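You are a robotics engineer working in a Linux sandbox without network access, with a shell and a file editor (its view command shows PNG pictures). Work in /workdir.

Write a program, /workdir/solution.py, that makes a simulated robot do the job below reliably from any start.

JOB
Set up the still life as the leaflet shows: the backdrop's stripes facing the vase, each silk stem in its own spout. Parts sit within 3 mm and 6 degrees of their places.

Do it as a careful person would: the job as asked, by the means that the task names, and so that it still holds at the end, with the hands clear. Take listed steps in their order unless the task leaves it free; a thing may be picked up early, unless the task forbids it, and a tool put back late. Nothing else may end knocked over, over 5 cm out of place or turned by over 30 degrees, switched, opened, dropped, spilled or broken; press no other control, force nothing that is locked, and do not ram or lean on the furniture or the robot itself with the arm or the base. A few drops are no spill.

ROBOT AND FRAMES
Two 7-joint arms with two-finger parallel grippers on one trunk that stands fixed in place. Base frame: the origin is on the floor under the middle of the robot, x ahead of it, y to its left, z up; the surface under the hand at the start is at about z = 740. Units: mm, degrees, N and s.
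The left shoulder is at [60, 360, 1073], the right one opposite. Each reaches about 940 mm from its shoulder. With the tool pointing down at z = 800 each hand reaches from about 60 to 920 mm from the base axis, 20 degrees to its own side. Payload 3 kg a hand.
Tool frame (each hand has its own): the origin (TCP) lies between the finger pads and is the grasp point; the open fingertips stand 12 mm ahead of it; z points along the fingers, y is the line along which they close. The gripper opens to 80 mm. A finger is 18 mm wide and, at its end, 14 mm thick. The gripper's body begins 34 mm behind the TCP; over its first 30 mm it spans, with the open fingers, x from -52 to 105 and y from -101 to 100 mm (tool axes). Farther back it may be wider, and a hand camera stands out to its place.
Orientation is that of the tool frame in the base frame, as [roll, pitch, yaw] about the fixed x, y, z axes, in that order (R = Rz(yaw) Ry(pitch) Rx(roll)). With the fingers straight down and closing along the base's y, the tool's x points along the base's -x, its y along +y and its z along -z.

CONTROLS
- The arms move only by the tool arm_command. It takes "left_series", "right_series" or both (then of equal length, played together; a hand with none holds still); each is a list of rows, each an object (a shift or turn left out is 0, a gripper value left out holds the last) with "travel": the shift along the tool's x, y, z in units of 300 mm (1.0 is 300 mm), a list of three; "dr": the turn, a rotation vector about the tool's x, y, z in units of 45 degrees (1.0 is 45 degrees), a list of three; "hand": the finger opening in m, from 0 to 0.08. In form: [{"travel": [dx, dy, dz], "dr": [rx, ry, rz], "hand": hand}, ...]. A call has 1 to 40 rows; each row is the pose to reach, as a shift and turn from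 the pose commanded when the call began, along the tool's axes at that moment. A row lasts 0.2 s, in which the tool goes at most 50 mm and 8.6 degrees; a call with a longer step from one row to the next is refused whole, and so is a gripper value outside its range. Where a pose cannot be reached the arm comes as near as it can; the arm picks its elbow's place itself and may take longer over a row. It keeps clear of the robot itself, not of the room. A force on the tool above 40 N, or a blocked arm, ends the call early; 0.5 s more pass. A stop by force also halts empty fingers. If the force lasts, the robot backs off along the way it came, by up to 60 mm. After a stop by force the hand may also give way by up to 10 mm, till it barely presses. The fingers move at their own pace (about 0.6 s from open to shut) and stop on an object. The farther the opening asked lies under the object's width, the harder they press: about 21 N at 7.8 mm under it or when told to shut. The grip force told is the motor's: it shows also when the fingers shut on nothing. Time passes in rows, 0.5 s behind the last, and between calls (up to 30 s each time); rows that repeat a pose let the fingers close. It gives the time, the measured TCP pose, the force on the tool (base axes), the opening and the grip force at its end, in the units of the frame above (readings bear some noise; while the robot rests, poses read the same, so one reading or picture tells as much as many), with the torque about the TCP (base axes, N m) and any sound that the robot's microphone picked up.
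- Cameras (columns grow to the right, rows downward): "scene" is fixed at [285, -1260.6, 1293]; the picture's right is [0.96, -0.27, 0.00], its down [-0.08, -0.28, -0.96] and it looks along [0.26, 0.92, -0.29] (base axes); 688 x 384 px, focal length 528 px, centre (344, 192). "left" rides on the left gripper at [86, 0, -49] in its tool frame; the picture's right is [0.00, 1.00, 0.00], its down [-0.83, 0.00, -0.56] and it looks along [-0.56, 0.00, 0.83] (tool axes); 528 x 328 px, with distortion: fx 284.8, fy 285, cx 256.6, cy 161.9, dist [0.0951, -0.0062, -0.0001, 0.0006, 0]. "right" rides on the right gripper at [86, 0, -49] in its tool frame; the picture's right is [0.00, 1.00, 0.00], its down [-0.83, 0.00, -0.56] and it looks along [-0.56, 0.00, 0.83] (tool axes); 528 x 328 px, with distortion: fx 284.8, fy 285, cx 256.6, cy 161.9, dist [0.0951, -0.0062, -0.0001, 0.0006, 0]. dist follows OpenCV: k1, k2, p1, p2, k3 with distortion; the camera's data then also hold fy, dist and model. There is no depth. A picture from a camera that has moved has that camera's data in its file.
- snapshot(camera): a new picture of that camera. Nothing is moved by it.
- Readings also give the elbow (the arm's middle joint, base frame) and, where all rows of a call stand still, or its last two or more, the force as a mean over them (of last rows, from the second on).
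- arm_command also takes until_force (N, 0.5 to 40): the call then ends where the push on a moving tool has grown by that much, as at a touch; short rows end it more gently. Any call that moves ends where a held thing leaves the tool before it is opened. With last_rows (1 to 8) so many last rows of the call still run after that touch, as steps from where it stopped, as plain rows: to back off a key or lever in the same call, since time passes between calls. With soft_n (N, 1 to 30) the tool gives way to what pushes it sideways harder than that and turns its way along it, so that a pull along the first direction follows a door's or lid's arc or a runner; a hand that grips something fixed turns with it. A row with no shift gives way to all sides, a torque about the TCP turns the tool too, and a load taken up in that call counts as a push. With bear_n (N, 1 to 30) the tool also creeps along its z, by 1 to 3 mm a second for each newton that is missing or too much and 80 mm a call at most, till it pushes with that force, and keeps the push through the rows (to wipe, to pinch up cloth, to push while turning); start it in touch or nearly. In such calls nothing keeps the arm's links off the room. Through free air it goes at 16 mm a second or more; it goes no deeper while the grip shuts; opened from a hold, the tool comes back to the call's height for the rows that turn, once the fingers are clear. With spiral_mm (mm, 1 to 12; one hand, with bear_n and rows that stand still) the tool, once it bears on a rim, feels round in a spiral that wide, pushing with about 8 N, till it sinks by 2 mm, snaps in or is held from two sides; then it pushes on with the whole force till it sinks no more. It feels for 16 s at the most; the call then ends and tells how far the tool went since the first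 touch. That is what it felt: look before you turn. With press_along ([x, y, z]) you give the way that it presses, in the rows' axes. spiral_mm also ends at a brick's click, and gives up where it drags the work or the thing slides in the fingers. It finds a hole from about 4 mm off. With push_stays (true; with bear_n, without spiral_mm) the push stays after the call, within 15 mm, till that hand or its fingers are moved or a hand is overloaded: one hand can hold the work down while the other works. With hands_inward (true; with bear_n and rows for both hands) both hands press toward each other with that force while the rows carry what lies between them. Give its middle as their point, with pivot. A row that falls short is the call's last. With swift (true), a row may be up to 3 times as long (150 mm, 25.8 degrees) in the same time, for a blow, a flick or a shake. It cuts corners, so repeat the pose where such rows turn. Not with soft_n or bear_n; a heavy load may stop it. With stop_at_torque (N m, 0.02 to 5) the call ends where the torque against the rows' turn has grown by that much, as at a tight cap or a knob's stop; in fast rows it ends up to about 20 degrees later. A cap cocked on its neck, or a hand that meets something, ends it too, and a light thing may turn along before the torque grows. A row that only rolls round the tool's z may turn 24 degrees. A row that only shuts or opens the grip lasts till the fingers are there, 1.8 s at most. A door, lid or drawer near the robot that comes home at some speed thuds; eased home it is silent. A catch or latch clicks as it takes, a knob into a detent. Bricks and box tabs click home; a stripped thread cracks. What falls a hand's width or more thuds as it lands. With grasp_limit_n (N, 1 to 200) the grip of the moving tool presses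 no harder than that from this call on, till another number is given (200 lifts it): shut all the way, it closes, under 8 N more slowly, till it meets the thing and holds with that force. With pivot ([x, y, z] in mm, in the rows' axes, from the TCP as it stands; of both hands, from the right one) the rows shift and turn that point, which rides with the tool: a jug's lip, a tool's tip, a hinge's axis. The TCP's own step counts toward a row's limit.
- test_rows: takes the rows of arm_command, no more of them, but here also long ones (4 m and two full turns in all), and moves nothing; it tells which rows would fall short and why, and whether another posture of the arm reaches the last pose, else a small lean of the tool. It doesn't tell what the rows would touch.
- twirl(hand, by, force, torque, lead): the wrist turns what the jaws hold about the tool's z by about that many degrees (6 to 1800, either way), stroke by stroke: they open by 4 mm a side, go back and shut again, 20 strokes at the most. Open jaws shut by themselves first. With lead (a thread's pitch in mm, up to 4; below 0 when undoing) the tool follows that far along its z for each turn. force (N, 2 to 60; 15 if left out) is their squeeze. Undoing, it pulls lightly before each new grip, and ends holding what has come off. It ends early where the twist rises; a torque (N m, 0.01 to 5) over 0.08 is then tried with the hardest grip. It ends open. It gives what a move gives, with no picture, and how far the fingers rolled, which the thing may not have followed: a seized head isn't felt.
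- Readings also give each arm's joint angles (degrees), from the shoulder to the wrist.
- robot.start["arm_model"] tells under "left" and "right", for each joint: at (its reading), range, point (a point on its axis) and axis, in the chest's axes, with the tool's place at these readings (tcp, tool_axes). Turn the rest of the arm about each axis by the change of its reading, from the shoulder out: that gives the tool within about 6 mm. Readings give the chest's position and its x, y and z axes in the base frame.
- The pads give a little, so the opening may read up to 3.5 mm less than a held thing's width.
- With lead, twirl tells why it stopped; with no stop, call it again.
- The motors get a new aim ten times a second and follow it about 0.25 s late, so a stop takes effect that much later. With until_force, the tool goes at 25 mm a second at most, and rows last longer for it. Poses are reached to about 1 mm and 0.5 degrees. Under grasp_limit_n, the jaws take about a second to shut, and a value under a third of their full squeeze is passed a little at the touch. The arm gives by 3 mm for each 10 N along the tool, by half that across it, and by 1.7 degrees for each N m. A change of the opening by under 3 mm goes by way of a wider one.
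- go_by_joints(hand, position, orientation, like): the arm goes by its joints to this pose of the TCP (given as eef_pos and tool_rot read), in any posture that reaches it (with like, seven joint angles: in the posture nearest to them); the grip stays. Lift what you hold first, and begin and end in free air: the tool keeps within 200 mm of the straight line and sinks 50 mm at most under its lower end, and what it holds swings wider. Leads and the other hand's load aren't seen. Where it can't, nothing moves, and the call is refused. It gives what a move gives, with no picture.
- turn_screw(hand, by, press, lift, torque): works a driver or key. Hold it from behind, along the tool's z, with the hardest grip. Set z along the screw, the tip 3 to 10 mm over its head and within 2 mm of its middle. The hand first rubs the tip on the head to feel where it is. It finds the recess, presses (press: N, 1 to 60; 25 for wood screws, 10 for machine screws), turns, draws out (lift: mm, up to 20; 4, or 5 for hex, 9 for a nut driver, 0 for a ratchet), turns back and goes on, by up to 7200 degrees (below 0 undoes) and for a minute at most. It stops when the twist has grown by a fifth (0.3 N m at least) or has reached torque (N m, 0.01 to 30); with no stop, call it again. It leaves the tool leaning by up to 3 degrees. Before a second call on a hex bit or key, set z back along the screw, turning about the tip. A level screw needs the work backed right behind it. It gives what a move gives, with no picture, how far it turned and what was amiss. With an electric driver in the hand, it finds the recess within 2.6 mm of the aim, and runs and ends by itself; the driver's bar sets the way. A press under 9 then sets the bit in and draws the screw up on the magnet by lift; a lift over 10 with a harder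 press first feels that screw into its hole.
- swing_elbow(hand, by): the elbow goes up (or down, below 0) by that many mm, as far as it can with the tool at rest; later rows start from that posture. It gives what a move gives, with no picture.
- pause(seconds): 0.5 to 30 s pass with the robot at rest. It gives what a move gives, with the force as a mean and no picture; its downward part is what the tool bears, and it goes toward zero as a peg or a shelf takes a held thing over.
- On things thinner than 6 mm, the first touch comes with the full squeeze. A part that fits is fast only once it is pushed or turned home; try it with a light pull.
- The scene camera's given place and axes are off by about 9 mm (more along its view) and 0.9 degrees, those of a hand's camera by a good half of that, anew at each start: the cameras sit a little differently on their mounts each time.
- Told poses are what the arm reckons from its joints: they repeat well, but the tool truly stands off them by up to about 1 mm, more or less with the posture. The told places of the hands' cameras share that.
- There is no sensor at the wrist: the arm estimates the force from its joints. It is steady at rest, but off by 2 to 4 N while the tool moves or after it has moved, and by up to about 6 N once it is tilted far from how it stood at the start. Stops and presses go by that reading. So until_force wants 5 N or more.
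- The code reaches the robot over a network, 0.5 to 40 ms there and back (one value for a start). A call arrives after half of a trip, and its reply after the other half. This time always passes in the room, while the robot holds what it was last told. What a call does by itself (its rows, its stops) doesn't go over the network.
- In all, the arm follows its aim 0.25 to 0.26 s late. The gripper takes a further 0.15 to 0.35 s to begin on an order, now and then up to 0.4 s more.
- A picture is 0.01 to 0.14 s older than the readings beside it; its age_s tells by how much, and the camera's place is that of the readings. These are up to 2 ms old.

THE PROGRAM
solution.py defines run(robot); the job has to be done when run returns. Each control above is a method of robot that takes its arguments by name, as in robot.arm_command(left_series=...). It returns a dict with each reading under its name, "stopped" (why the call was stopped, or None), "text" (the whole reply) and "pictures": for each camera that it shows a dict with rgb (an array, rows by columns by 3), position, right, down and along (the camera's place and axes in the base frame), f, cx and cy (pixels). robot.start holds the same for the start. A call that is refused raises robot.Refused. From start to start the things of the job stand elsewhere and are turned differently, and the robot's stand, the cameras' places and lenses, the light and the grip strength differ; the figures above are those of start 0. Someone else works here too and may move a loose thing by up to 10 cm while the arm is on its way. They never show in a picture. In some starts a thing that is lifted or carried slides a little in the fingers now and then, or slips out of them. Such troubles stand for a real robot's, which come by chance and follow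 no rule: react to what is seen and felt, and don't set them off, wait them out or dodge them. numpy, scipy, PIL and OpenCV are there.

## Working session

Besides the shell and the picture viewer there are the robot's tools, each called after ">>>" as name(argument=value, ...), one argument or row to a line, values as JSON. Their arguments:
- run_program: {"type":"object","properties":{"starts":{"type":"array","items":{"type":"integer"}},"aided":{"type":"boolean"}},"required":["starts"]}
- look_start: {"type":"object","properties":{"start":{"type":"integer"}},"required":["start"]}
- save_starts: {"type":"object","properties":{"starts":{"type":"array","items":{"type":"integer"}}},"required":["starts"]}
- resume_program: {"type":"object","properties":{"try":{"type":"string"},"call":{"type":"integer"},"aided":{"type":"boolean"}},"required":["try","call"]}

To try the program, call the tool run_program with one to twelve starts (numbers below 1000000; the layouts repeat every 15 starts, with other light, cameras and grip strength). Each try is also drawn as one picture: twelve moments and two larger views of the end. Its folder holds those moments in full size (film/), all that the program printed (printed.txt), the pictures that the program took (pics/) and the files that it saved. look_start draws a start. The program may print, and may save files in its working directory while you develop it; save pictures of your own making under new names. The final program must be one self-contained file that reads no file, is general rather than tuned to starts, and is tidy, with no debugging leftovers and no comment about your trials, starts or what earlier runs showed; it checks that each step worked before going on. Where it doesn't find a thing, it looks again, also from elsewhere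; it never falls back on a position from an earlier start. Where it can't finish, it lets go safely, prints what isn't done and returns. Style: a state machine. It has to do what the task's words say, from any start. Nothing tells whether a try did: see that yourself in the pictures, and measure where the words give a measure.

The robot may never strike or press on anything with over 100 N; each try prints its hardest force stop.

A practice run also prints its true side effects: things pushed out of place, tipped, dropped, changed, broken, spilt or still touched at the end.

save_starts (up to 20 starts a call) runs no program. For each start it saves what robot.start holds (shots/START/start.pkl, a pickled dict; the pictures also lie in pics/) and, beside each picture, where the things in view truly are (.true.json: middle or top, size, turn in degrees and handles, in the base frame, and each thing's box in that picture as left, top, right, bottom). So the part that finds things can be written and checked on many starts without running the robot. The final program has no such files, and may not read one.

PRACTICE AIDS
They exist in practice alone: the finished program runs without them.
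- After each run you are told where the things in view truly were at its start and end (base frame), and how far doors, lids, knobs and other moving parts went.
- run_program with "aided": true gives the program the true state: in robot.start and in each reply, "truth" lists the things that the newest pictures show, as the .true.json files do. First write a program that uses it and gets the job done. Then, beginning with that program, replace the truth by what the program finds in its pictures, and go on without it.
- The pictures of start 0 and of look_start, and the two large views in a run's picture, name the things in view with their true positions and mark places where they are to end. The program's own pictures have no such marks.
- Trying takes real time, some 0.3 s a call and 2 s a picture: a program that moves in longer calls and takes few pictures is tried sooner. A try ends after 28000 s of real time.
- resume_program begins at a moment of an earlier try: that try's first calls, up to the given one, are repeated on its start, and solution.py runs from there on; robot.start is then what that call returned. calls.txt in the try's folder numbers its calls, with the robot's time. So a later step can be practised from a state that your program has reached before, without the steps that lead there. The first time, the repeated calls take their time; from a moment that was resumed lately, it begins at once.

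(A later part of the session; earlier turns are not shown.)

```bash
cd /workdir; ls; ls dev dev/src; wc -l dev/src/*.py dev/*.py
```

```text
__pycache__
dev
pics
runs
shots
solution.py
start0
dev:
ba.py
base.py
build.sh
dv.py
kin.py
mont.py
src
t1.py
t2.py
t3.py
t4.py
t5.py
vis.py
x1.py
xbase.py

dev/src:
a_head.py
b_arm.py
c_view.py
d_parts.py
  103 dev/src/a_head.py
  368 dev/src/b_arm.py
  211 dev/src/c_view.py
   74 dev/src/d_parts.py
   34 dev/ba.py
   32 dev/base.py
   56 dev/dv.py
   86 dev/kin.py
   12 dev/mont.py
    8 dev/t1.py
   28 dev/t2.py
   45 dev/t3.py
   33 dev/t4.py
   17 dev/t5.py
   27 dev/vis.py
   25 dev/x1.py
   33 dev/xbase.py
 1192 total
```

```bash
cd /workdir/dev; cat src/a_head.py src/b_arm.py
```

```text
"""Sets up the still life in the leaflet's order: backdrop, vase, lid, rose, daisy, poppy, fern, sprig.

Units are mm, degrees and N. A pose is a 4 x 4 matrix in the base frame.
"""
import itertools

import cv2
import numpy as np
from scipy.ndimage import map_coordinates
from scipy.spatial.distance import cdist
from scipy.spatial.transform import Rotation

X, Y, Z = np.eye(3)
HANDS = ("left", "right")


class Trouble(Exception):
    """A step did not work out."""


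# ---------------------------------------------------------------- geometry

def norm(v):
    return np.linalg.norm(v, axis=-1)


def unit(v):
    v = np.asarray(v, float)
    return v / np.maximum(norm(v), 1e-9)[..., None]


def turn(axis, deg):
    """Rotation matrices about one unit axis, for an angle or an array of angles."""
    x, y, z = axis
    k = np.array([[0, -z, y], [z, 0, -x], [-y, x, 0.0]])
    a = np.radians(deg)[..., None, None] if np.ndim(deg) else np.radians(deg)
    return np.eye(3) + np.sin(a) * k + (1 - np.cos(a)) * (k @ k)


def from_rotvec(v):
    return Rotation.from_rotvec(v, degrees=True).as_matrix()


def rotvec(R):
    return Rotation.from_matrix(R[:3, :3]).as_rotvec(degrees=True)


def pose(p=(0, 0, 0), R=np.eye(3)):
    T = np.eye(4)
    T[:3, :3], T[:3, 3] = R, p
    return T


def inv(T):
    return np.linalg.inv(T)


def apply(T, points):
    return np.asarray(points, float) @ T[:3, :3].T + T[:3, 3]


def shifted(T, by):
    return pose(T[:3, 3] + by, T[:3, :3])


def axes(z, x):
    """The rotation with this z axis and its x axis as near to x as can be."""
    z = unit(z)
    x = unit(x - z * np.dot(x, z))
    return np.c_[x, np.cross(z, x), z]


def angle(a, b):
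    return np.degrees(np.arccos(np.clip(np.sum(unit(a) * unit(b), -1), -1, 1)))


def gap(A, B):
    """Distance and angle between two poses."""
    return norm(A[:3, 3] - B[:3, 3]), norm(rotvec(A[:3, :3].T @ B[:3, :3]))


def between(A, B, s):
    return pose(A[:3, 3] + s * (B[:3, 3] - A[:3, 3]), A[:3, :3] @ from_rotvec(s * rotvec(inv(A) @ B)))


def line(a, b, step):
    a, b = np.asarray(a, float), np.asarray(b, float)
    return np.linspace(a, b, max(2, int(np.ceil(norm(b - a) / step)) + 1))


def oval(rx, ry, z, n=32):
    a = np.linspace(0, 2 * np.pi, n, endpoint=False)
    return np.c_[rx * np.cos(a), ry * np.sin(a), np.full(n, float(z))]


def corners(low, high):
    return np.array(list(itertools.product(*zip(low, high))), float)


def lattice(low, high, step):
    spans = [np.linspace(a, b, int(np.ceil((b - a) / step)) + 1) for a, b in zip(low, high)]
    return np.stack(np.meshgrid(*spans, indexing="ij"), -1).reshape(-1, len(spans))


# ---------------------------------------------------------------- the arms

def angle_about(axis, a, b):
    a = a - (a @ axis)[..., None] * axis
    b = b - (b @ axis)[..., None] * axis
    return np.degrees(np.arctan2(np.cross(a, b) @ axis, (a * b).sum(-1)))


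def two_turns(w1, w2, a, b):
    """Both pairs of angles with turn(w1, t1) turn(w2, t2) a = b, for axes square to each other."""
    a = a + 0 * b
    u, v = b @ w1, a @ w2
    rest = (b * b).sum(-1) - u * u - v * v
    side = np.sqrt(np.where(rest >= 0, rest, np.nan))
    for sign in (1, -1):
        mid = u[..., None] * w1 + v[..., None] * w2 + sign * side[..., None] * np.cross(w1, w2)
        yield angle_about(w1, mid, b), angle_about(w2, a, mid)


class Chain:
    """The joints of one arm, kept as they stand when all read zero."""

    # Balls round the links: link, place from the shoulder (y to the inner side), radius.
    BALLS = np.array([
        (0, 0, 0, -290, 105), (0, 0, 0, -190, 75), (0, 0, 0, -100, 70), (0, 0, 55, 0, 72), (0, 0, -55, 0, 72),
        (1, 0, 0, 90, 70), (1, 0, 0, 160, 64), (2, 10, 0, 230, 66), (2, 82, 52, 316, 64), (2, 82, -52, 316, 64),
        (3, 30, 0, 380, 68), (3, 0, 0, 440, 62), (4, 0, 15, 500, 60), (4, 0, 55, 560, 50), (4, 0, 75, 620, 45),
        (4, 0, 68, 700, 58), (5, 0, 0, 700, 58), (5, -45, 0, 700, 56), (5, -88, 0, 680, 52), (5, -88, 0, 725, 50)])

    def __init__(self, model, chest):
        self.limits = np.array(model["range"])
        self.axis = unit(np.array(model["axis"]) @ chest[:3, :3].T)
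        self.point = apply(chest, model["point"])
        tool = chest @ pose(model["tcp"], axes(model["tool_axes"][2], np.array(model["tool_axes"][0])))
        R, t = self.links(-np.array(model["at"]))
        self.axis = np.einsum("kij,kj->ki", R, self.axis)
        self.point = np.einsum("kij,kj->ki", R, self.point) + t
        self.tool = pose(t[6], R[6]) @ tool
        self.ball_link = self.BALLS[:, 0].astype(int)
        self.ball_place = self.point[0] + self.BALLS[:, 1:4] * [1, -np.sign(self.point[0, 1]), 1]

    def links(self, q):
        q = np.asarray(q, float)
        R, t, Rs, ts = np.eye(3), np.zeros(3), [], []
        for k in range(7):
            S = turn(self.axis[k], q[..., k])
            t = t + (R @ (self.point[k] - S @ self.point[k])[..., None])[..., 0]
            R = R @ S
            Rs.append(R), ts.append(t)
        return np.stack(Rs, -3), np.stack(ts, -2)

    def place(self, q):
        """The tool's place and axes and the middles of the balls, for rows of joint angles."""
        R, t = self.links(q)
        balls = np.einsum("nkij,kj->nki", R[:, self.ball_link], self.ball_place) + t[:, self.ball_link]
        return R[:, 6] @ self.tool[:3, 3] + t[:, 6], R[:, 6] @ self.tool[:3, :3], balls

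    def tool_at(self, q):
        p, R, _ = self.place(np.array([q]))
        return pose(p[0], R[0])

    def slack(self, q):
        """Degrees left to the nearest joint stop or to the stretched arm."""
        ends = np.minimum(q - self.limits[:, 0], self.limits[:, 1] - q).min(-1)
        return np.minimum(ends, q[..., 3] - 33)

    def postures(self, T, last=None):
        """All joint angles that put the tool at T, for a range of angles of the last joint."""
        w, c = self.axis, self.point
        q7 = np.arange(*self.limits[6], 3.0) if last is None else last
        whole = T @ inv(self.tool)
        R6 = whole[:3, :3] @ turn(w[6], -q7)
        wrist = apply(whole, c[6]) + R6 @ (c[4] - c[6])
        a, b = c[4] - c[3], c[0] - c[3]
        cos = (a @ a + b @ b - norm(wrist - c[0]) ** 2) / (2 * norm(a) * norm(b))
        q4 = (angle_about(w[3], a, b) - np.degrees(np.arccos(np.where(abs(cos) < 1, cos, np.nan)))) % 360
        R4 = turn(w[3], q4)
        from_wrist = np.einsum("kji,kj->ki", R6, c[0] - wrist)
        from_forearm = np.einsum("kji,j->ki", R4, b) - a
        found = []
        for q5, q6 in two_turns(w[4], w[5], from_wrist, from_forearm):
            R3 = R6 @ turn(w[5], -q6) @ turn(w[4], -q5) @ R4.transpose(0, 2, 1)
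            for q1, q2 in two_turns(w[0], w[1], w[2], R3 @ w[2]):
                rest = turn(w[1], -q2) @ turn(w[0], -q1) @ R3
                found.append(np.c_[q1, q2, angle_about(w[2], w[1], rest @ w[1]), q4, q5, q6, q7])
        q = np.concatenate(found)
        q = q[np.isfinite(q).all(1)]
        return q[self.slack(q) > 4]

    def follow(self, q, T):
        """The posture at T that the arm slides into from q, or None."""
        p, R, _ = self.place(np.array([q]))
        for _ in range(8):
            Rs, ts = self.links(q)
            axis = np.einsum("kij,kj->ki", Rs, self.axis)
            arm = p[0] - np.einsum("kij,kj->ki", Rs, self.point) - ts
            J = np.r_[np.radians(np.cross(axis, arm)).T, 5 * axis.T]
            error = np.r_[T[:3, 3] - p[0], 5 * rotvec(T[:3, :3] @ R[0].T)]
            if norm(error) < 0.5:
                return q if self.slack(q) > 3 else None
            q = q + np.clip(J.T @ np.linalg.solve(J @ J.T + 0.02 * np.eye(6), error), -12, 12)
            p, R, _ = self.place(np.array([q]))
        return None


def balls(points, radius):
    points = np.reshape(points, (-1, 3))
    return np.c_[points, np.full(len(points), float(radius))]


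NOTHING = np.zeros((0, 4))
PALM = np.concatenate([
    balls(lattice((0, -81, -100), (0, 81, -54), 23), 21), balls(lattice((-12, -78, -40), (12, 78, -40), 24), 6),
    balls(lattice((-40, -6, -74), (-40, 6, -54), 20), 14), balls(line((35, 0, -92), (75, 0, -74), 15), 9),
    balls((93, 0, -66), 22), balls([(0, 0, -122), (0, 0, -155)], 46), balls([(0, 68, -135), (0, -68, -135)], 26)])
FINGER = np.concatenate([balls(lattice((-5.3, 4, -4), (5.3, 10, 8), 6), 4),
                         balls([(0, 10, -11), (0, 14, -19), (0, 16, -28)], 10)])
TOOL_DOWN = axes(-Z, -X)
CAMERA = pose((86, 0, -49), axes((-0.5625, 0, 0.8268), Y))


def hand_balls(opening, load=NOTHING):
    finger = FINGER + [0, opening / 2, 0, 0]
    return np.concatenate([PALM, finger, finger * [1, -1, 1, 1], load])


def block(T, low, high, rounding=0.0):
    """An obstacle: a box in the frame T, grown all round by rounding."""
    low, high = np.array(low, float), np.array(high, float)
    return T @ pose((low + high) / 2), (high - low) / 2, rounding


class Space:
    """What an arm has to keep clear of: blocks, and balls for the other arm."""

    def __init__(self, blocks, others=NOTHING):
        self.blocks, self.others = list(blocks), others
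        self.axes = np.concatenate([b[0][:3, :3] for b in blocks], axis=1).astype(np.float32)
        self.offsets = np.concatenate([b[0][:3, 3] @ b[0][:3, :3] for b in blocks]).astype(np.float32)
        self.halves = np.concatenate([b[1] for b in blocks]).astype(np.float32)
        self.rounding = np.array([b[2] for b in blocks], np.float32)

    def distance(self, points, spare=0.0):
        """From each point to the nearest thing; the other arm counts as spare mm nearer."""
        flat = points.reshape(-1, 3).astype(np.float32)
        d = np.abs(flat @ self.axes - self.offsets) - self.halves
        x, y, z = d[:, 0::3], d[:, 1::3], d[:, 2::3]
        outside = np.sqrt(np.maximum(x, 0) ** 2 + np.maximum(y, 0) ** 2 + np.maximum(z, 0) ** 2)
        d = (outside + np.minimum(np.maximum(np.maximum(x, y), z), 0) - self.rounding).min(1)
        if len(self.others):
            d = np.minimum(d, (cdist(flat, self.others[:, :3]) - self.others[:, 3]).min(1) - spare)
        return d.reshape(points.shape[:-1])

    def hand_room(self, poses, hand):
        poses = np.reshape(poses, (-1, 4, 4))
        points = hand[:, :3] @ poses[:, :3, :3].transpose(0, 2, 1) + poses[:, None, :3, 3]
        return (self.distance(points, 15) - hand[:, 3]).min(1)

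    def sees(self, eye, targets, short=25):
        """The share of the targets with nothing between them and the eye."""
        targets = np.reshape(targets, (-1, 3))
        ends = targets + unit(eye - targets) * short
        points = eye + np.linspace(0, 1, 60)[:, None, None] * (ends - eye)
        return float(np.mean(self.distance(points).min(0) > 1.5))


class Arm:
    """One arm with its hand and camera: its readings, its planning and its moves."""

    WEIGHTS = np.array([1.5, 1.5, 1.2, 1.2, 0.7, 0.7, 0.4])

    def __init__(self, robot, name, readings):
        self.robot, self.name, self.readings = robot, name, readings
        chest = pose(readings["chest position"], np.array(readings["chest axes"]).T)
        self.chain = Chain(robot.start["arm_model"][name], chest)
        self.mount, self.white = np.eye(4), np.ones(3)
        self.load = NOTHING
        self.settled = True
        self.random = np.random.default_rng(0)

    @property
    def T(self):
        R = Rotation.from_euler("xyz", self.readings[self.name + "_tool_rot"], degrees=True).as_matrix()
        return pose(self.readings[self.name + "_eef_pos"], R)

    @property
    def q(self):
        return np.array(self.readings[self.name + "_joint angles"])

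    @property
    def opening(self):
        return self.readings[self.name + "_opening"]

    @property
    def hand(self):
        return hand_balls(self.opening, self.load)

    def body(self, q=None, hand=None):
        """Balls round the whole arm."""
        hand = self.hand if hand is None else hand
        p, R, links = self.chain.place(np.array([self.q if q is None else q]))
        return np.r_[np.c_[links[0], Chain.BALLS[:, 4]], np.c_[hand[:, :3] @ R[0].T + p[0], hand[:, 3]]]

    def link_room(self, q, space):
        """How far the links keep from the room, and the hand from its own upper arm."""
        p, R, links = self.chain.place(q)
        radii = Chain.BALLS[:, 4]
        room = (space.distance(links[:, 5:], 15) - radii[5:]).min(1)
        tips = np.array([(0, 85, -75), (0, -85, -75), (93, 0, -66), (0, 0, 0)]) @ R.transpose(0, 2, 1) + p[:, None]
        own = norm(tips[:, :, None] - links[:, None, :16]) - radii[:16] - 35
        wrist = norm(links[:, 15:, None] - links[:, None, :6]) - radii[:6] - 70
        return np.minimum(room, np.minimum(own.min((1, 2)), wrist.min((1, 2))))

    def room(self, q, space, hand):
        p, R, _ = self.chain.place(q)
        points = hand[:, :3] @ R.transpose(0, 2, 1) + p[:, None]
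        return np.minimum(self.link_room(q, space), (space.distance(points, 15) - hand[:, 3]).min(1))

    def posture(self, poses, space, near=None, margin=12):
        """The best postures for going through these poses in straight lines, and their cost."""
        q = self.chain.postures(poses[0])
        if not len(q):
            return None
        near = self.q if near is None else near
        room = self.link_room(q, space)
        wrist_line = np.maximum(0, 14 - abs(q[:, 5])) * np.maximum(0, 1 - abs(abs(q[:, 4]) - 90) / 40)
        cost = (0.25 * norm((q - near) * self.WEIGHTS) + 2.5 * np.maximum(0, 25 - self.chain.slack(q))
                + np.maximum(0, 50 - room) + 0.15 * abs(q[:, 2]) + 0.1 * abs(q[:, 0]) + 2 * wrist_line)
        tried = []
        for k in np.argsort(cost):
            if room[k] < margin or any(norm(q[k] - other) < 25 for other in tried):
                continue
            tried.append(q[k])
            path = self.trace(q[k], poses)
            if path is not None and self.link_room(path, space).min() > margin - 4:
                return path, cost[k] + 2 * max(0, 15 - self.chain.slack(path).min())
            if len(tried) > 3:
                break
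        return None

    def trace(self, q, poses):
        path = [q]
        for A, B in zip(poses, poses[1:]):
            distance, turned = gap(A, B)
            for s in np.linspace(0, 1, int(max(distance / 40, turned / 12)) + 2)[1:]:
                q = self.chain.follow(path[-1], between(A, B, s))
                if q is None or abs(q - path[-1]).max() > 28:
                    return None
                path.append(q)

    def route(self, goal, space):
        """Postures to go through by the joints, as far from everything as can be found."""
        hand, start = self.hand, self.q
        ends = np.array([start, goal])
        tight = self.room(ends, space, hand)

        def free(a, b, margin):
            q = np.linspace(a, b, int(norm((b - a) * self.WEIGHTS) / 2.5) + 2)
            away = norm((q[:, None] - ends) * self.WEIGHTS)
            need = np.minimum(margin, (tight - 3 + 0.8 * away).min(1))
            return all((self.room(q[k::4], space, hand) > need[k::4]).all() for k in range(min(4, len(q))))

        for margin, tries in ((35, 120), (22, 400), (12, 700)):
            path = ends if free(start, goal, margin) else self.grow(ends, lambda a, b: free(a, b, margin), tries)
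            if path is not None:
                short = [0]
                while short[-1] < len(path) - 1:
                    later = range(len(path) - 1, short[-1], -1)
                    short.append(next(k for k in later if k == short[-1] + 1 or free(path[short[-1]], path[k], margin)))
                return [path[k] for k in short[1:]]
        raise Trouble(f"no free way for the {self.name} arm")

    def grow(self, ends, free, tries):
        """Grows a tree of free joint moves from either end till the two meet."""
        trees = [[(end, None)] for end in ends]
        for tree in trees:
            T = self.chain.tool_at(tree[0][0])
            for by in (70 * Z, 140 * Z - 30 * X, 240 * Z - 70 * X, -80 * T[:3, 2], 60 * Z - 140 * T[:3, 2]):
                path = self.trace(tree[0][0], [T, shifted(T, by)])
                if path is not None and free(path[0], path[-1]):
                    tree.append((path[-1], 0))
        pairs = sorted(itertools.product(*(range(len(tree)) for tree in trees)), key=sum)[1:]
        low, high = self.chain.limits.T + [[8], [-8]]
        for k in range(tries):
            if pairs:
                meeting = pairs.pop(0)
            else:
                one, other = trees[k % 2], trees[1 - k % 2]
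                aim = ends[0] + self.random.random() * (ends[1] - ends[0]) + self.random.normal(0, 15 + k / 12, 7)
                aim = np.clip(aim, np.maximum(low, [-999, -999, -999, 42, -999, -999, -999]), high)
                parent = np.argmin([norm((q - aim) * self.WEIGHTS) for q, _ in one])
                step = aim - one[parent][0]
                q = one[parent][0] + step * min(1, 45 / norm(step * self.WEIGHTS))
                if not free(one[parent][0], q):
                    continue
                one.append((q, parent))
                meeting = (len(one) - 1, np.argmin([norm((x - q) * self.WEIGHTS) for x, _ in other]))[::1 - 2 * (k % 2)]
            if free(trees[0][meeting[0]][0], trees[1][meeting[1]][0]):
                halves = [[], []]
                for half, tree, node in zip(halves, trees, meeting):
                    while node is not None:
                        half.append(tree[node][0])
                        node = tree[node][1]
                return halves[0][::-1] + halves[1]
        return None

    def note(self, reply):
        self.readings.update({k: v for k, v in reply.items() if k != "pictures"})
        return reply.get("stopped")

    def travel(self, goal, space, T=None):
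        """Goes through free air to a posture; T is the exact pose meant by it."""
        for q in self.route(goal, space):
            self.swing(q, T if T is not None and np.array_equal(q, goal) else self.chain.tool_at(q))

    def swing(self, q, T, splits=3):
        start = self.q
        if abs(q - start).max() < 0.3:
            return
        try:
            orientation = Rotation.from_matrix(T[:3, :3]).as_euler("xyz", degrees=True)
            stopped = self.note(self.robot.go_by_joints(
                hand=self.name, position=T[:3, 3].tolist(), orientation=orientation.tolist(), like=q.tolist()))
        except self.robot.Refused as why:
            if not splits:
                raise Trouble(f"the {self.name} arm refuses a move: {why}")
            middle = (start + q) / 2
            self.swing(middle, self.chain.tool_at(middle), splits - 1)
            return self.swing(q, T, splits - 1)
        self.settled = False
        if stopped or gap(self.T, T)[0] > 10:
            raise Trouble(f"the {self.name} arm was stopped on its way: {stopped}")

    def slide(self, *poses, speed=100, opening=None, hold=0, **options):
        """Moves the tool through poses in straight lines; returns why it was stopped, if it was."""
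        back, rows = inv(self.T), []
        for A, B in zip((self.T,) + poses, poses):
            distance, turned = gap(A, B)
            count = int(np.ceil(max(distance / (0.2 * speed), turned / min(7.5, 0.06 * speed), 1)))
            rows += [back @ between(A, B, (k + 1) / count) for k in range(count)]
        while len(rows) + hold > 40:
            rows = rows[::-2][::-1]
        rows = [{"travel": (T[:3, 3] / 300).tolist(), "dr": (rotvec(T) / 45).tolist()} for T in rows + rows[-1:] * hold]
        if opening is not None:
            rows[0]["hand"] = float(np.clip(opening, 0, 80)) / 1000
        self.settled = hold >= 3
        return self.note(self.robot.arm_command(**{self.name + "_series": rows}, **options))

    def grip(self, opening, **options):
        self.slide(self.T, opening=opening, hold=4, **options)
        return self.opening

    def settle(self):
        if not self.settled:
            self.note(self.robot.pause(seconds=0.5))
            self.settled = True

    def look(self):
        """A picture from the hand at rest, without the part that its own fingers cover."""
        self.settle()
        view = View(self.robot.snapshot(camera=self.name)["pictures"][self.name], self.mount, self.white)
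        for side in (1, -1):
            for low, high in (((-10, -1, -7), (10, 16, 13)), ((-11, 4, -40), (11, 28, -5))):
                view.hide(apply(self.T, (corners(low, high) + Y * self.opening / 2) * [1, side, 1]), 4)
        return view
```

```bash
cd /workdir/dev; cat src/c_view.py src/d_parts.py
```

```text
# ---------------------------------------------------------------- pictures and model fitting

class View:
    """One picture with its camera. Colours are balanced so that the stage is neutral."""

    def __init__(self, picture, mount=np.eye(4), white=np.ones(3)):
        self.raw = picture["rgb"].astype(np.float32)
        self.white = np.asarray(white, np.float32)
        self.told = pose(picture["position"], axes(picture["along"], np.array(picture["right"], float)))
        self.T = self.told @ mount
        self.f = np.array([picture["f"], picture.get("fy", picture["f"])])
        self.centre = np.array([picture["cx"], picture["cy"]])
        self.dist = np.array(picture.get("dist", np.zeros(5)), float)
        self.size = np.array(self.raw.shape[1::-1])
        self.free = np.ones(self.raw.shape[:2], np.uint8)
        self.channels = {}

    @property
    def eye(self):
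        return self.T[:3, 3]

    def depth(self, points):
        return (points - self.eye) @ self.T[:3, 2]

    def project(self, points):
        c = (np.asarray(points, float) - self.eye) @ self.T[:3, :3]
        z = np.maximum(c[..., 2], 1.0)
        x, y = c[..., 0] / z, c[..., 1] / z
        r = np.minimum(x * x + y * y, 2.0)
        k1, k2, p1, p2, k3 = self.dist
        g = 1 + r * (k1 + r * (k2 + r * k3))
        bent = [x * g + 2 * p1 * x * y + p2 * (r + 2 * x * x), y * g + p1 * (r + 2 * y * y) + 2 * p2 * x * y]
        return np.stack(bent, -1) * self.f + self.centre

    def rays(self, pixels):
        K = np.array([[self.f[0], 0, self.centre[0]], [0, self.f[1], self.centre[1]], [0, 0, 1]])
        flat = cv2.undistortPoints(np.asarray(pixels, float).reshape(-1, 1, 2), K, self.dist).reshape(-1, 2)
        return unit(np.c_[flat, np.ones(len(flat))] @ self.T[:3, :3].T)

    def on_level(self, pixels, z):
        d = self.rays(pixels)
        return self.eye + d * ((z - self.eye[2]) / np.minimum(d[:, 2], -1e-3))[:, None]

    def at(self, image, pixels):
        return map_coordinates(image, [pixels[..., 1], pixels[..., 0]], order=1, mode="nearest")

    def shows(self, pixels, border=2):
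        inside = ((pixels >= border) & (pixels < self.size - 1 - border)).all(-1)
        i = np.where(inside[..., None], pixels + 0.5, 0).astype(int)
        return inside & (self.free[i[..., 1], i[..., 0]] > 0)

    def hide(self, points, border=2):
        """Leaves out the part of the picture that a convex thing covers."""
        points = points[self.depth(points) > 5]
        if len(points) > 2:
            hull = cv2.convexHull(np.clip(self.project(points), -3000, 3000).astype(np.int32))
            cv2.fillConvexPoly(self.free, hull, 0)
            cv2.polylines(self.free, [hull], True, 0, 2 * border + 1)

    def channel(self, name):
        """A picture of how much each pixel has of one colour, little changed by shade."""
        if name not in self.channels:
            r, g, b = cv2.GaussianBlur(self.raw / self.white, (0, 0), 0.6).transpose(2, 0, 1)
            total = r + g + b + 30
            self.channels[name] = {
                "light": lambda: 0.3 * np.log(total),
                "dark": lambda: -0.3 * np.log(total),
                "blue": lambda: (b - (r + g) / 2) / total,
                "green": lambda: (g - np.maximum(r, b)) / total,
                "yellow": lambda: (np.minimum(r, g) - b) / total,
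                "red": lambda: (r - g) / total,
                "pink": lambda: (b - g) / total,
                "cool": lambda: (b - r) / total,
                "white": lambda: 0.3 * np.log(np.minimum(np.minimum(r, g), b) + 20),
            }[name]()
        return self.channels[name]


class Shape:
    """A part's looks: convex pieces whose outline shows in one colour, and marks on it.

    A mark is (points, colour, width, facing): a band of that width, or with width 0 an edge
    with the colour on its left as seen from the side it faces.
    """

    def __init__(self, pieces, colour, marks=(), step=4.0):
        self.pieces, self.colour, self.marks, self.step = pieces, colour, marks, step

    def outline(self, view, T):
        """Points on the outline, with the outward direction in the picture."""
        hulls, found = [], []
        for piece in self.pieces:
            points = apply(T, piece)
            pixels = view.project(points)
            order = cv2.convexHull(pixels.astype(np.float32), returnPoints=False)[:, 0]
            ring = points[np.r_[order, order[0]]]
            hulls.append(np.cross(ring[:-1] - view.eye, ring[1:] - view.eye))
            run = np.r_[0, np.cumsum(norm(np.diff(ring, axis=0)))]
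            stops = np.arange(self.step / 2, run[-1], self.step)
            k = np.searchsorted(run, stops) - 1
            along = unit(ring[k + 1] - ring[k])
            found.append((ring[k] + along * (stops - run[k])[:, None], along))
        points, along = (np.concatenate(x) for x in zip(*found))
        sight = points - view.eye
        beside = sight + 0.4 * unit(np.cross(along, sight))
        covered = np.any([(beside @ planes.T > 0).all(1) for planes in hulls], axis=0)
        return points[~covered], -along[~covered]

    def features(self, view, T):
        if self.pieces:
            yield (*self.outline(view, T), self.colour, 0)
        for points, colour, width, facing in self.marks:
            points, along = apply(T, points[0]), points[1] @ T[:3, :3].T
            seen = unit(view.eye - points) @ (T[:3, :3] @ facing) > 0.2
            yield points[seen], along[seen], colour, width

    def mask(self, view, T):
        image = np.zeros(view.free.shape, np.uint8)
        for piece in self.pieces:
            pixels = np.clip(view.project(apply(T, piece)), -3000, 3000)
            cv2.fillConvexPoly(image, cv2.convexHull(np.round(pixels * 8).astype(np.int32)), 1, shift=3)
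        return image


def curve(*strands):
    """Points along some polylines, with their directions."""
    return (np.concatenate([(s[1:] + s[:-1]) / 2 for s in strands]),
            np.concatenate([unit(np.diff(s, axis=0)) for s in strands]))


def loop(points):
    return np.r_[points, points[:1]]


def feel_edges(view, points, along, colour, width, reach):
    """Looks across each model point for its edge or band, up to reach pixels away.

    Returns the points in view, the pixels' change across the edge per mm, the offsets and strengths.
    """
    pixels = view.project(points)
    seen = view.shows(pixels) & (view.depth(points) > 30)
    points, along, pixels = points[seen], along[seen], pixels[seen]
    tangent = unit(view.project(points + 0.1 * along) - pixels)
    normal = np.c_[-tangent[:, 1], tangent[:, 0]]
    slope = np.stack([((view.project(points + 0.1 * e) - pixels) * normal).sum(1) for e in np.eye(3)], 1) / 0.1
    steps = np.arange(-reach - 0.5, reach + 0.6, 0.5)
    spots = pixels[:, None] + steps[None, :, None] * normal[:, None]
    image = view.channel(colour)

    def profile(offset):
        at = spots + (normal * np.reshape(offset, (-1, 1)))[:, None]
        return sum(view.at(image, at + s * tangent[:, None]) for s in (-1, 0, 1)) / 3

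    if width:
        half = np.maximum(width / 2 * norm(slope), 0.9)
        fall, rise = profile(half - 1) - profile(half + 1), profile(1 - half) - profile(-half - 1)
        response = (fall + rise) / 2 - 0.25 * abs(fall - rise)
    else:
        response = profile(-1) - profile(1)
    response = response * view.shows(spots)
    best = np.argmax((response * (1 - 0.4 * (steps / (reach + 0.5)) ** 2))[:, 1:-1], 1) + 1
    a, b, c = (response[np.arange(len(points)), best + k] for k in (-1, 0, 1))
    bend = np.minimum(a + c - 2 * b, -1e-9)
    offset = steps[best] + 0.5 * np.clip((a - c) / (2 * bend), -1, 1)
    return points, slope, offset, np.maximum(b, 0)


def measure(shape, T, view, reach):
    found = [feel_edges(view, *feature, reach) for feature in shape.features(view, T)]
    weights = [np.minimum(f[3] / max(np.quantile(f[3], 0.5), 0.008), 1) ** 2 if len(f[3]) else f[3] for f in found]
    points, slope, offset, _ = (np.concatenate(x) for x in zip(*found))
    return points, slope, offset, np.concatenate(weights)


def fit(shape, T, views, spread, reaches=(8, 5, 3, 2, 2), wobble=0.0, mount=None):
    """Moves a shape from T onto its edges in the views; returns its pose and the share of edges met.

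    spread: how far it may be off, along and about its own axes. wobble: how far each camera may be
    off its told place; the views are corrected. mount: how far all may be off alike on their mount.
    """
    sway = [wobble] * 3 + [wobble / 6] * 3
    sigma = np.maximum(np.r_[spread, np.zeros(6) if mount is None else mount, sway * len(views)], 1e-4)
    x = np.zeros(len(sigma))
    start, placed, share = T, [v.T for v in views], 0.0
    for reach in reaches:
        rows, offsets, weights = [], [], []
        for k, view in enumerate(views):
            points, slope, offset, weight = measure(shape, T, view, reach)
            J = np.zeros((len(points), len(x)))
            for first, frame, sign in ((0, T, 1), (6, view.T, -1), (12 + 6 * k, view.T, -1)):
                J[:, first:first + 3] = sign * slope @ frame[:3, :3]
                J[:, first + 3:first + 6] = sign * np.radians(np.cross(points - frame[:3, 3], slope) @ frame[:3, :3])
            rows.append(J), offsets.append(offset), weights.append(weight)
        J, offset, weight = np.concatenate(rows), np.concatenate(offsets), np.concatenate(weights)
        if len(J) < 8:
            return T, 0.0
        step = np.zeros(len(x))
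        for scale in np.geomspace(reach, reach / 5, 5):
            w = weight / (1 + ((offset - J @ step) / scale) ** 2) ** 2 / (0.5 + scale) ** 2
            step = np.linalg.solve((J.T * w) @ J + np.diag(sigma ** -2.0), (J.T * w) @ offset - x / sigma ** 2)
        x += step
        moves = [pose(m[:3], from_rotvec(m[3:])) for m in x.reshape(-1, 6)]
        T = start @ moves[0]
        for view, before, move in zip(views, placed, moves[2:]):
            view.T = before @ moves[1] @ move
        share = float(np.mean((abs(offset - J @ step) < 1.0) & (weight > 0.15)))
    if mount is not None:
        return T, share, moves[1]
    return T, share


# ---------------------------------------------------------------- the parts

# The stage's frame: the middle of its top, x toward the slot, y to the left, z up.
STAGE_HEIGHT = 768.0
BOARD_LEVEL, TABLE_LEVEL, RAIL_TOP = -16.0, -28.0, 22.0
RING = pose((-22, 0, 0))
SLOT = pose((58, 0, 0))
HOLDER = pose((-50, 340, BOARD_LEVEL), turn(Z, 90))
RACK_HOLES = np.array([(x, 225, 24) for x in (70, 10, -50, -110, -170)], float)
FURNITURE = [((-262, -502, -100), (450, 1600, TABLE_LEVEL)), ((-390, 503, -100), (450, 1600, TABLE_LEVEL)),
             ((-220, -380, -30), (120, 380, BOARD_LEVEL)), ((-75, -140, -20), (75, 140, 0)),
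             ((50, -136, 0), (67, 136, RAIL_TOP)), ((-46, -40, 0), (2, 40, 5)),
             ((-200, 200, -20), (100, 250, 24)), ((-188, 331, -20), (88, 349, 8)),
             ((-120, 700, -30), (450, 1600, 70)), ((200, 750, -30), (450, 1600, 260)),
             ((445, -2000, -800), (900, 2000, 1500))]
ROBOT_BASE = block(np.eye(4), (-400, -560, 0), (240, 560, 745))


def stage_shape():
    lines = []
    for side, k in itertools.product((1, -1), range(-5, 6)):
        t = np.arange(-20, 20) * 0.17 + 0.08
        p = np.c_[45.8 + 45.5 * t, 9.9 + 44.95 * (k + side * t), 0 * t]
        plain = (abs(p[:, 0] + 14) < 56) & (abs(p[:, 1]) < 135) & (norm((p - RING[:3, 3]) / [36, 54, 1]) > 1)
        lines += [p[i:i + 2] for i in np.nonzero(plain[1:] & plain[:-1])[0]]
    return Shape([corners((-75, -140, BOARD_LEVEL), (75, 140, 0)), corners((50, -135.5, 0), (66.3, 135.5, RAIL_TOP))],
                 "white", [(curve(*lines), "dark", 1, Z),
                           (curve(line((58, -125, 21), (58, 125, 21), 6)), "dark", 4, Z),
                           (curve(loop(apply(RING, oval(24.5, 40.6, 2.6, 48)))), "dark", 6, Z)], step=6)


def card_shape():
    """The backdrop. Its frame: the middle of its lower edge, with the stripes facing -x."""
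    return Shape([corners((-1.5, -130, 0), (1.5, 130, 250))], "yellow", step=6)


def vase_shape():
    """Its frame: the middle of its foot, y along its length."""
    rings = [oval(b, a, z) for z, a, b in ((0, 36, 18.5), (4, 36, 18.5), (10, 40.2, 20.2), (20, 47.2, 23.5),
                                           (30, 52.5, 26), (42, 55, 27.5), (55, 53.8, 26.8), (68, 50.6, 25),
                                           (78, 45.3, 22.2), (88, 45.1, 22))]
    return Shape([np.r_[a, b] for a, b in zip(rings, rings[1:])], "blue",
                 [(curve(loop(oval(17.9, 41.1, 88, 64))), "dark", 0, Z)], step=3)


# The lid's frame: the middle of its plug's underside, y along the row. A spout's: its mouth, z outward.
SPOUTS = {name: pose((0, side * y, z), turn(X, -side * lean)) for name, side, y, z, lean in (
    ("rose", 1, 0, 46.1, 0), ("daisy", 1, 23.5, 44.8, 18), ("poppy", -1, 23.5, 44.8, 18),
    ("fern", 1, 44.2, 40.8, 36), ("sprig", -1, 44.2, 40.8, 36))}
LID_SEAT = pose((0, 0, 80.5))


def lid_shape():
    tubes = [apply(S, np.r_[oval(6.6, 6.6, 0, 16), oval(6.6, 6.6, -35, 16)]) for S in SPOUTS.values()]
    bores = [(curve(loop(apply(S, oval(3, 3, -1.6, 10)))), "dark", 0, S[:3, 2]) for S in SPOUTS.values()]
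    plate = np.r_[oval(23.4, 46.5, 7.3), oval(23.4, 46.5, 13.4)]
    return Shape([plate] + tubes, "white", bores, step=2.5)


STAGE, CARD, VASE, LID = stage_shape(), card_shape(), vase_shape(), lid_shape()
HALF_TURN = pose(R=turn(Z, 180))


def lid_grips():
    """Tool poses on an outer spout that lean the hand's wide body away from the backdrop."""
    across, along, out = SPOUTS["fern"][:3, :3].T
    closing = unit(across - along)
    pointing = -np.sin(np.radians(120)) * out + np.cos(np.radians(120)) * np.cross(closing, out)
    R = np.c_[np.cross(closing, pointing), closing, pointing]
    grip = pose(SPOUTS["fern"][:3, 3] - R @ (-1.5, 0, 1), R)
    flip = np.diag([1.0, -1, 1, 1])
    return [g @ half for g in (grip, flip @ grip @ flip) for half in (np.eye(4), HALF_TURN)]
```

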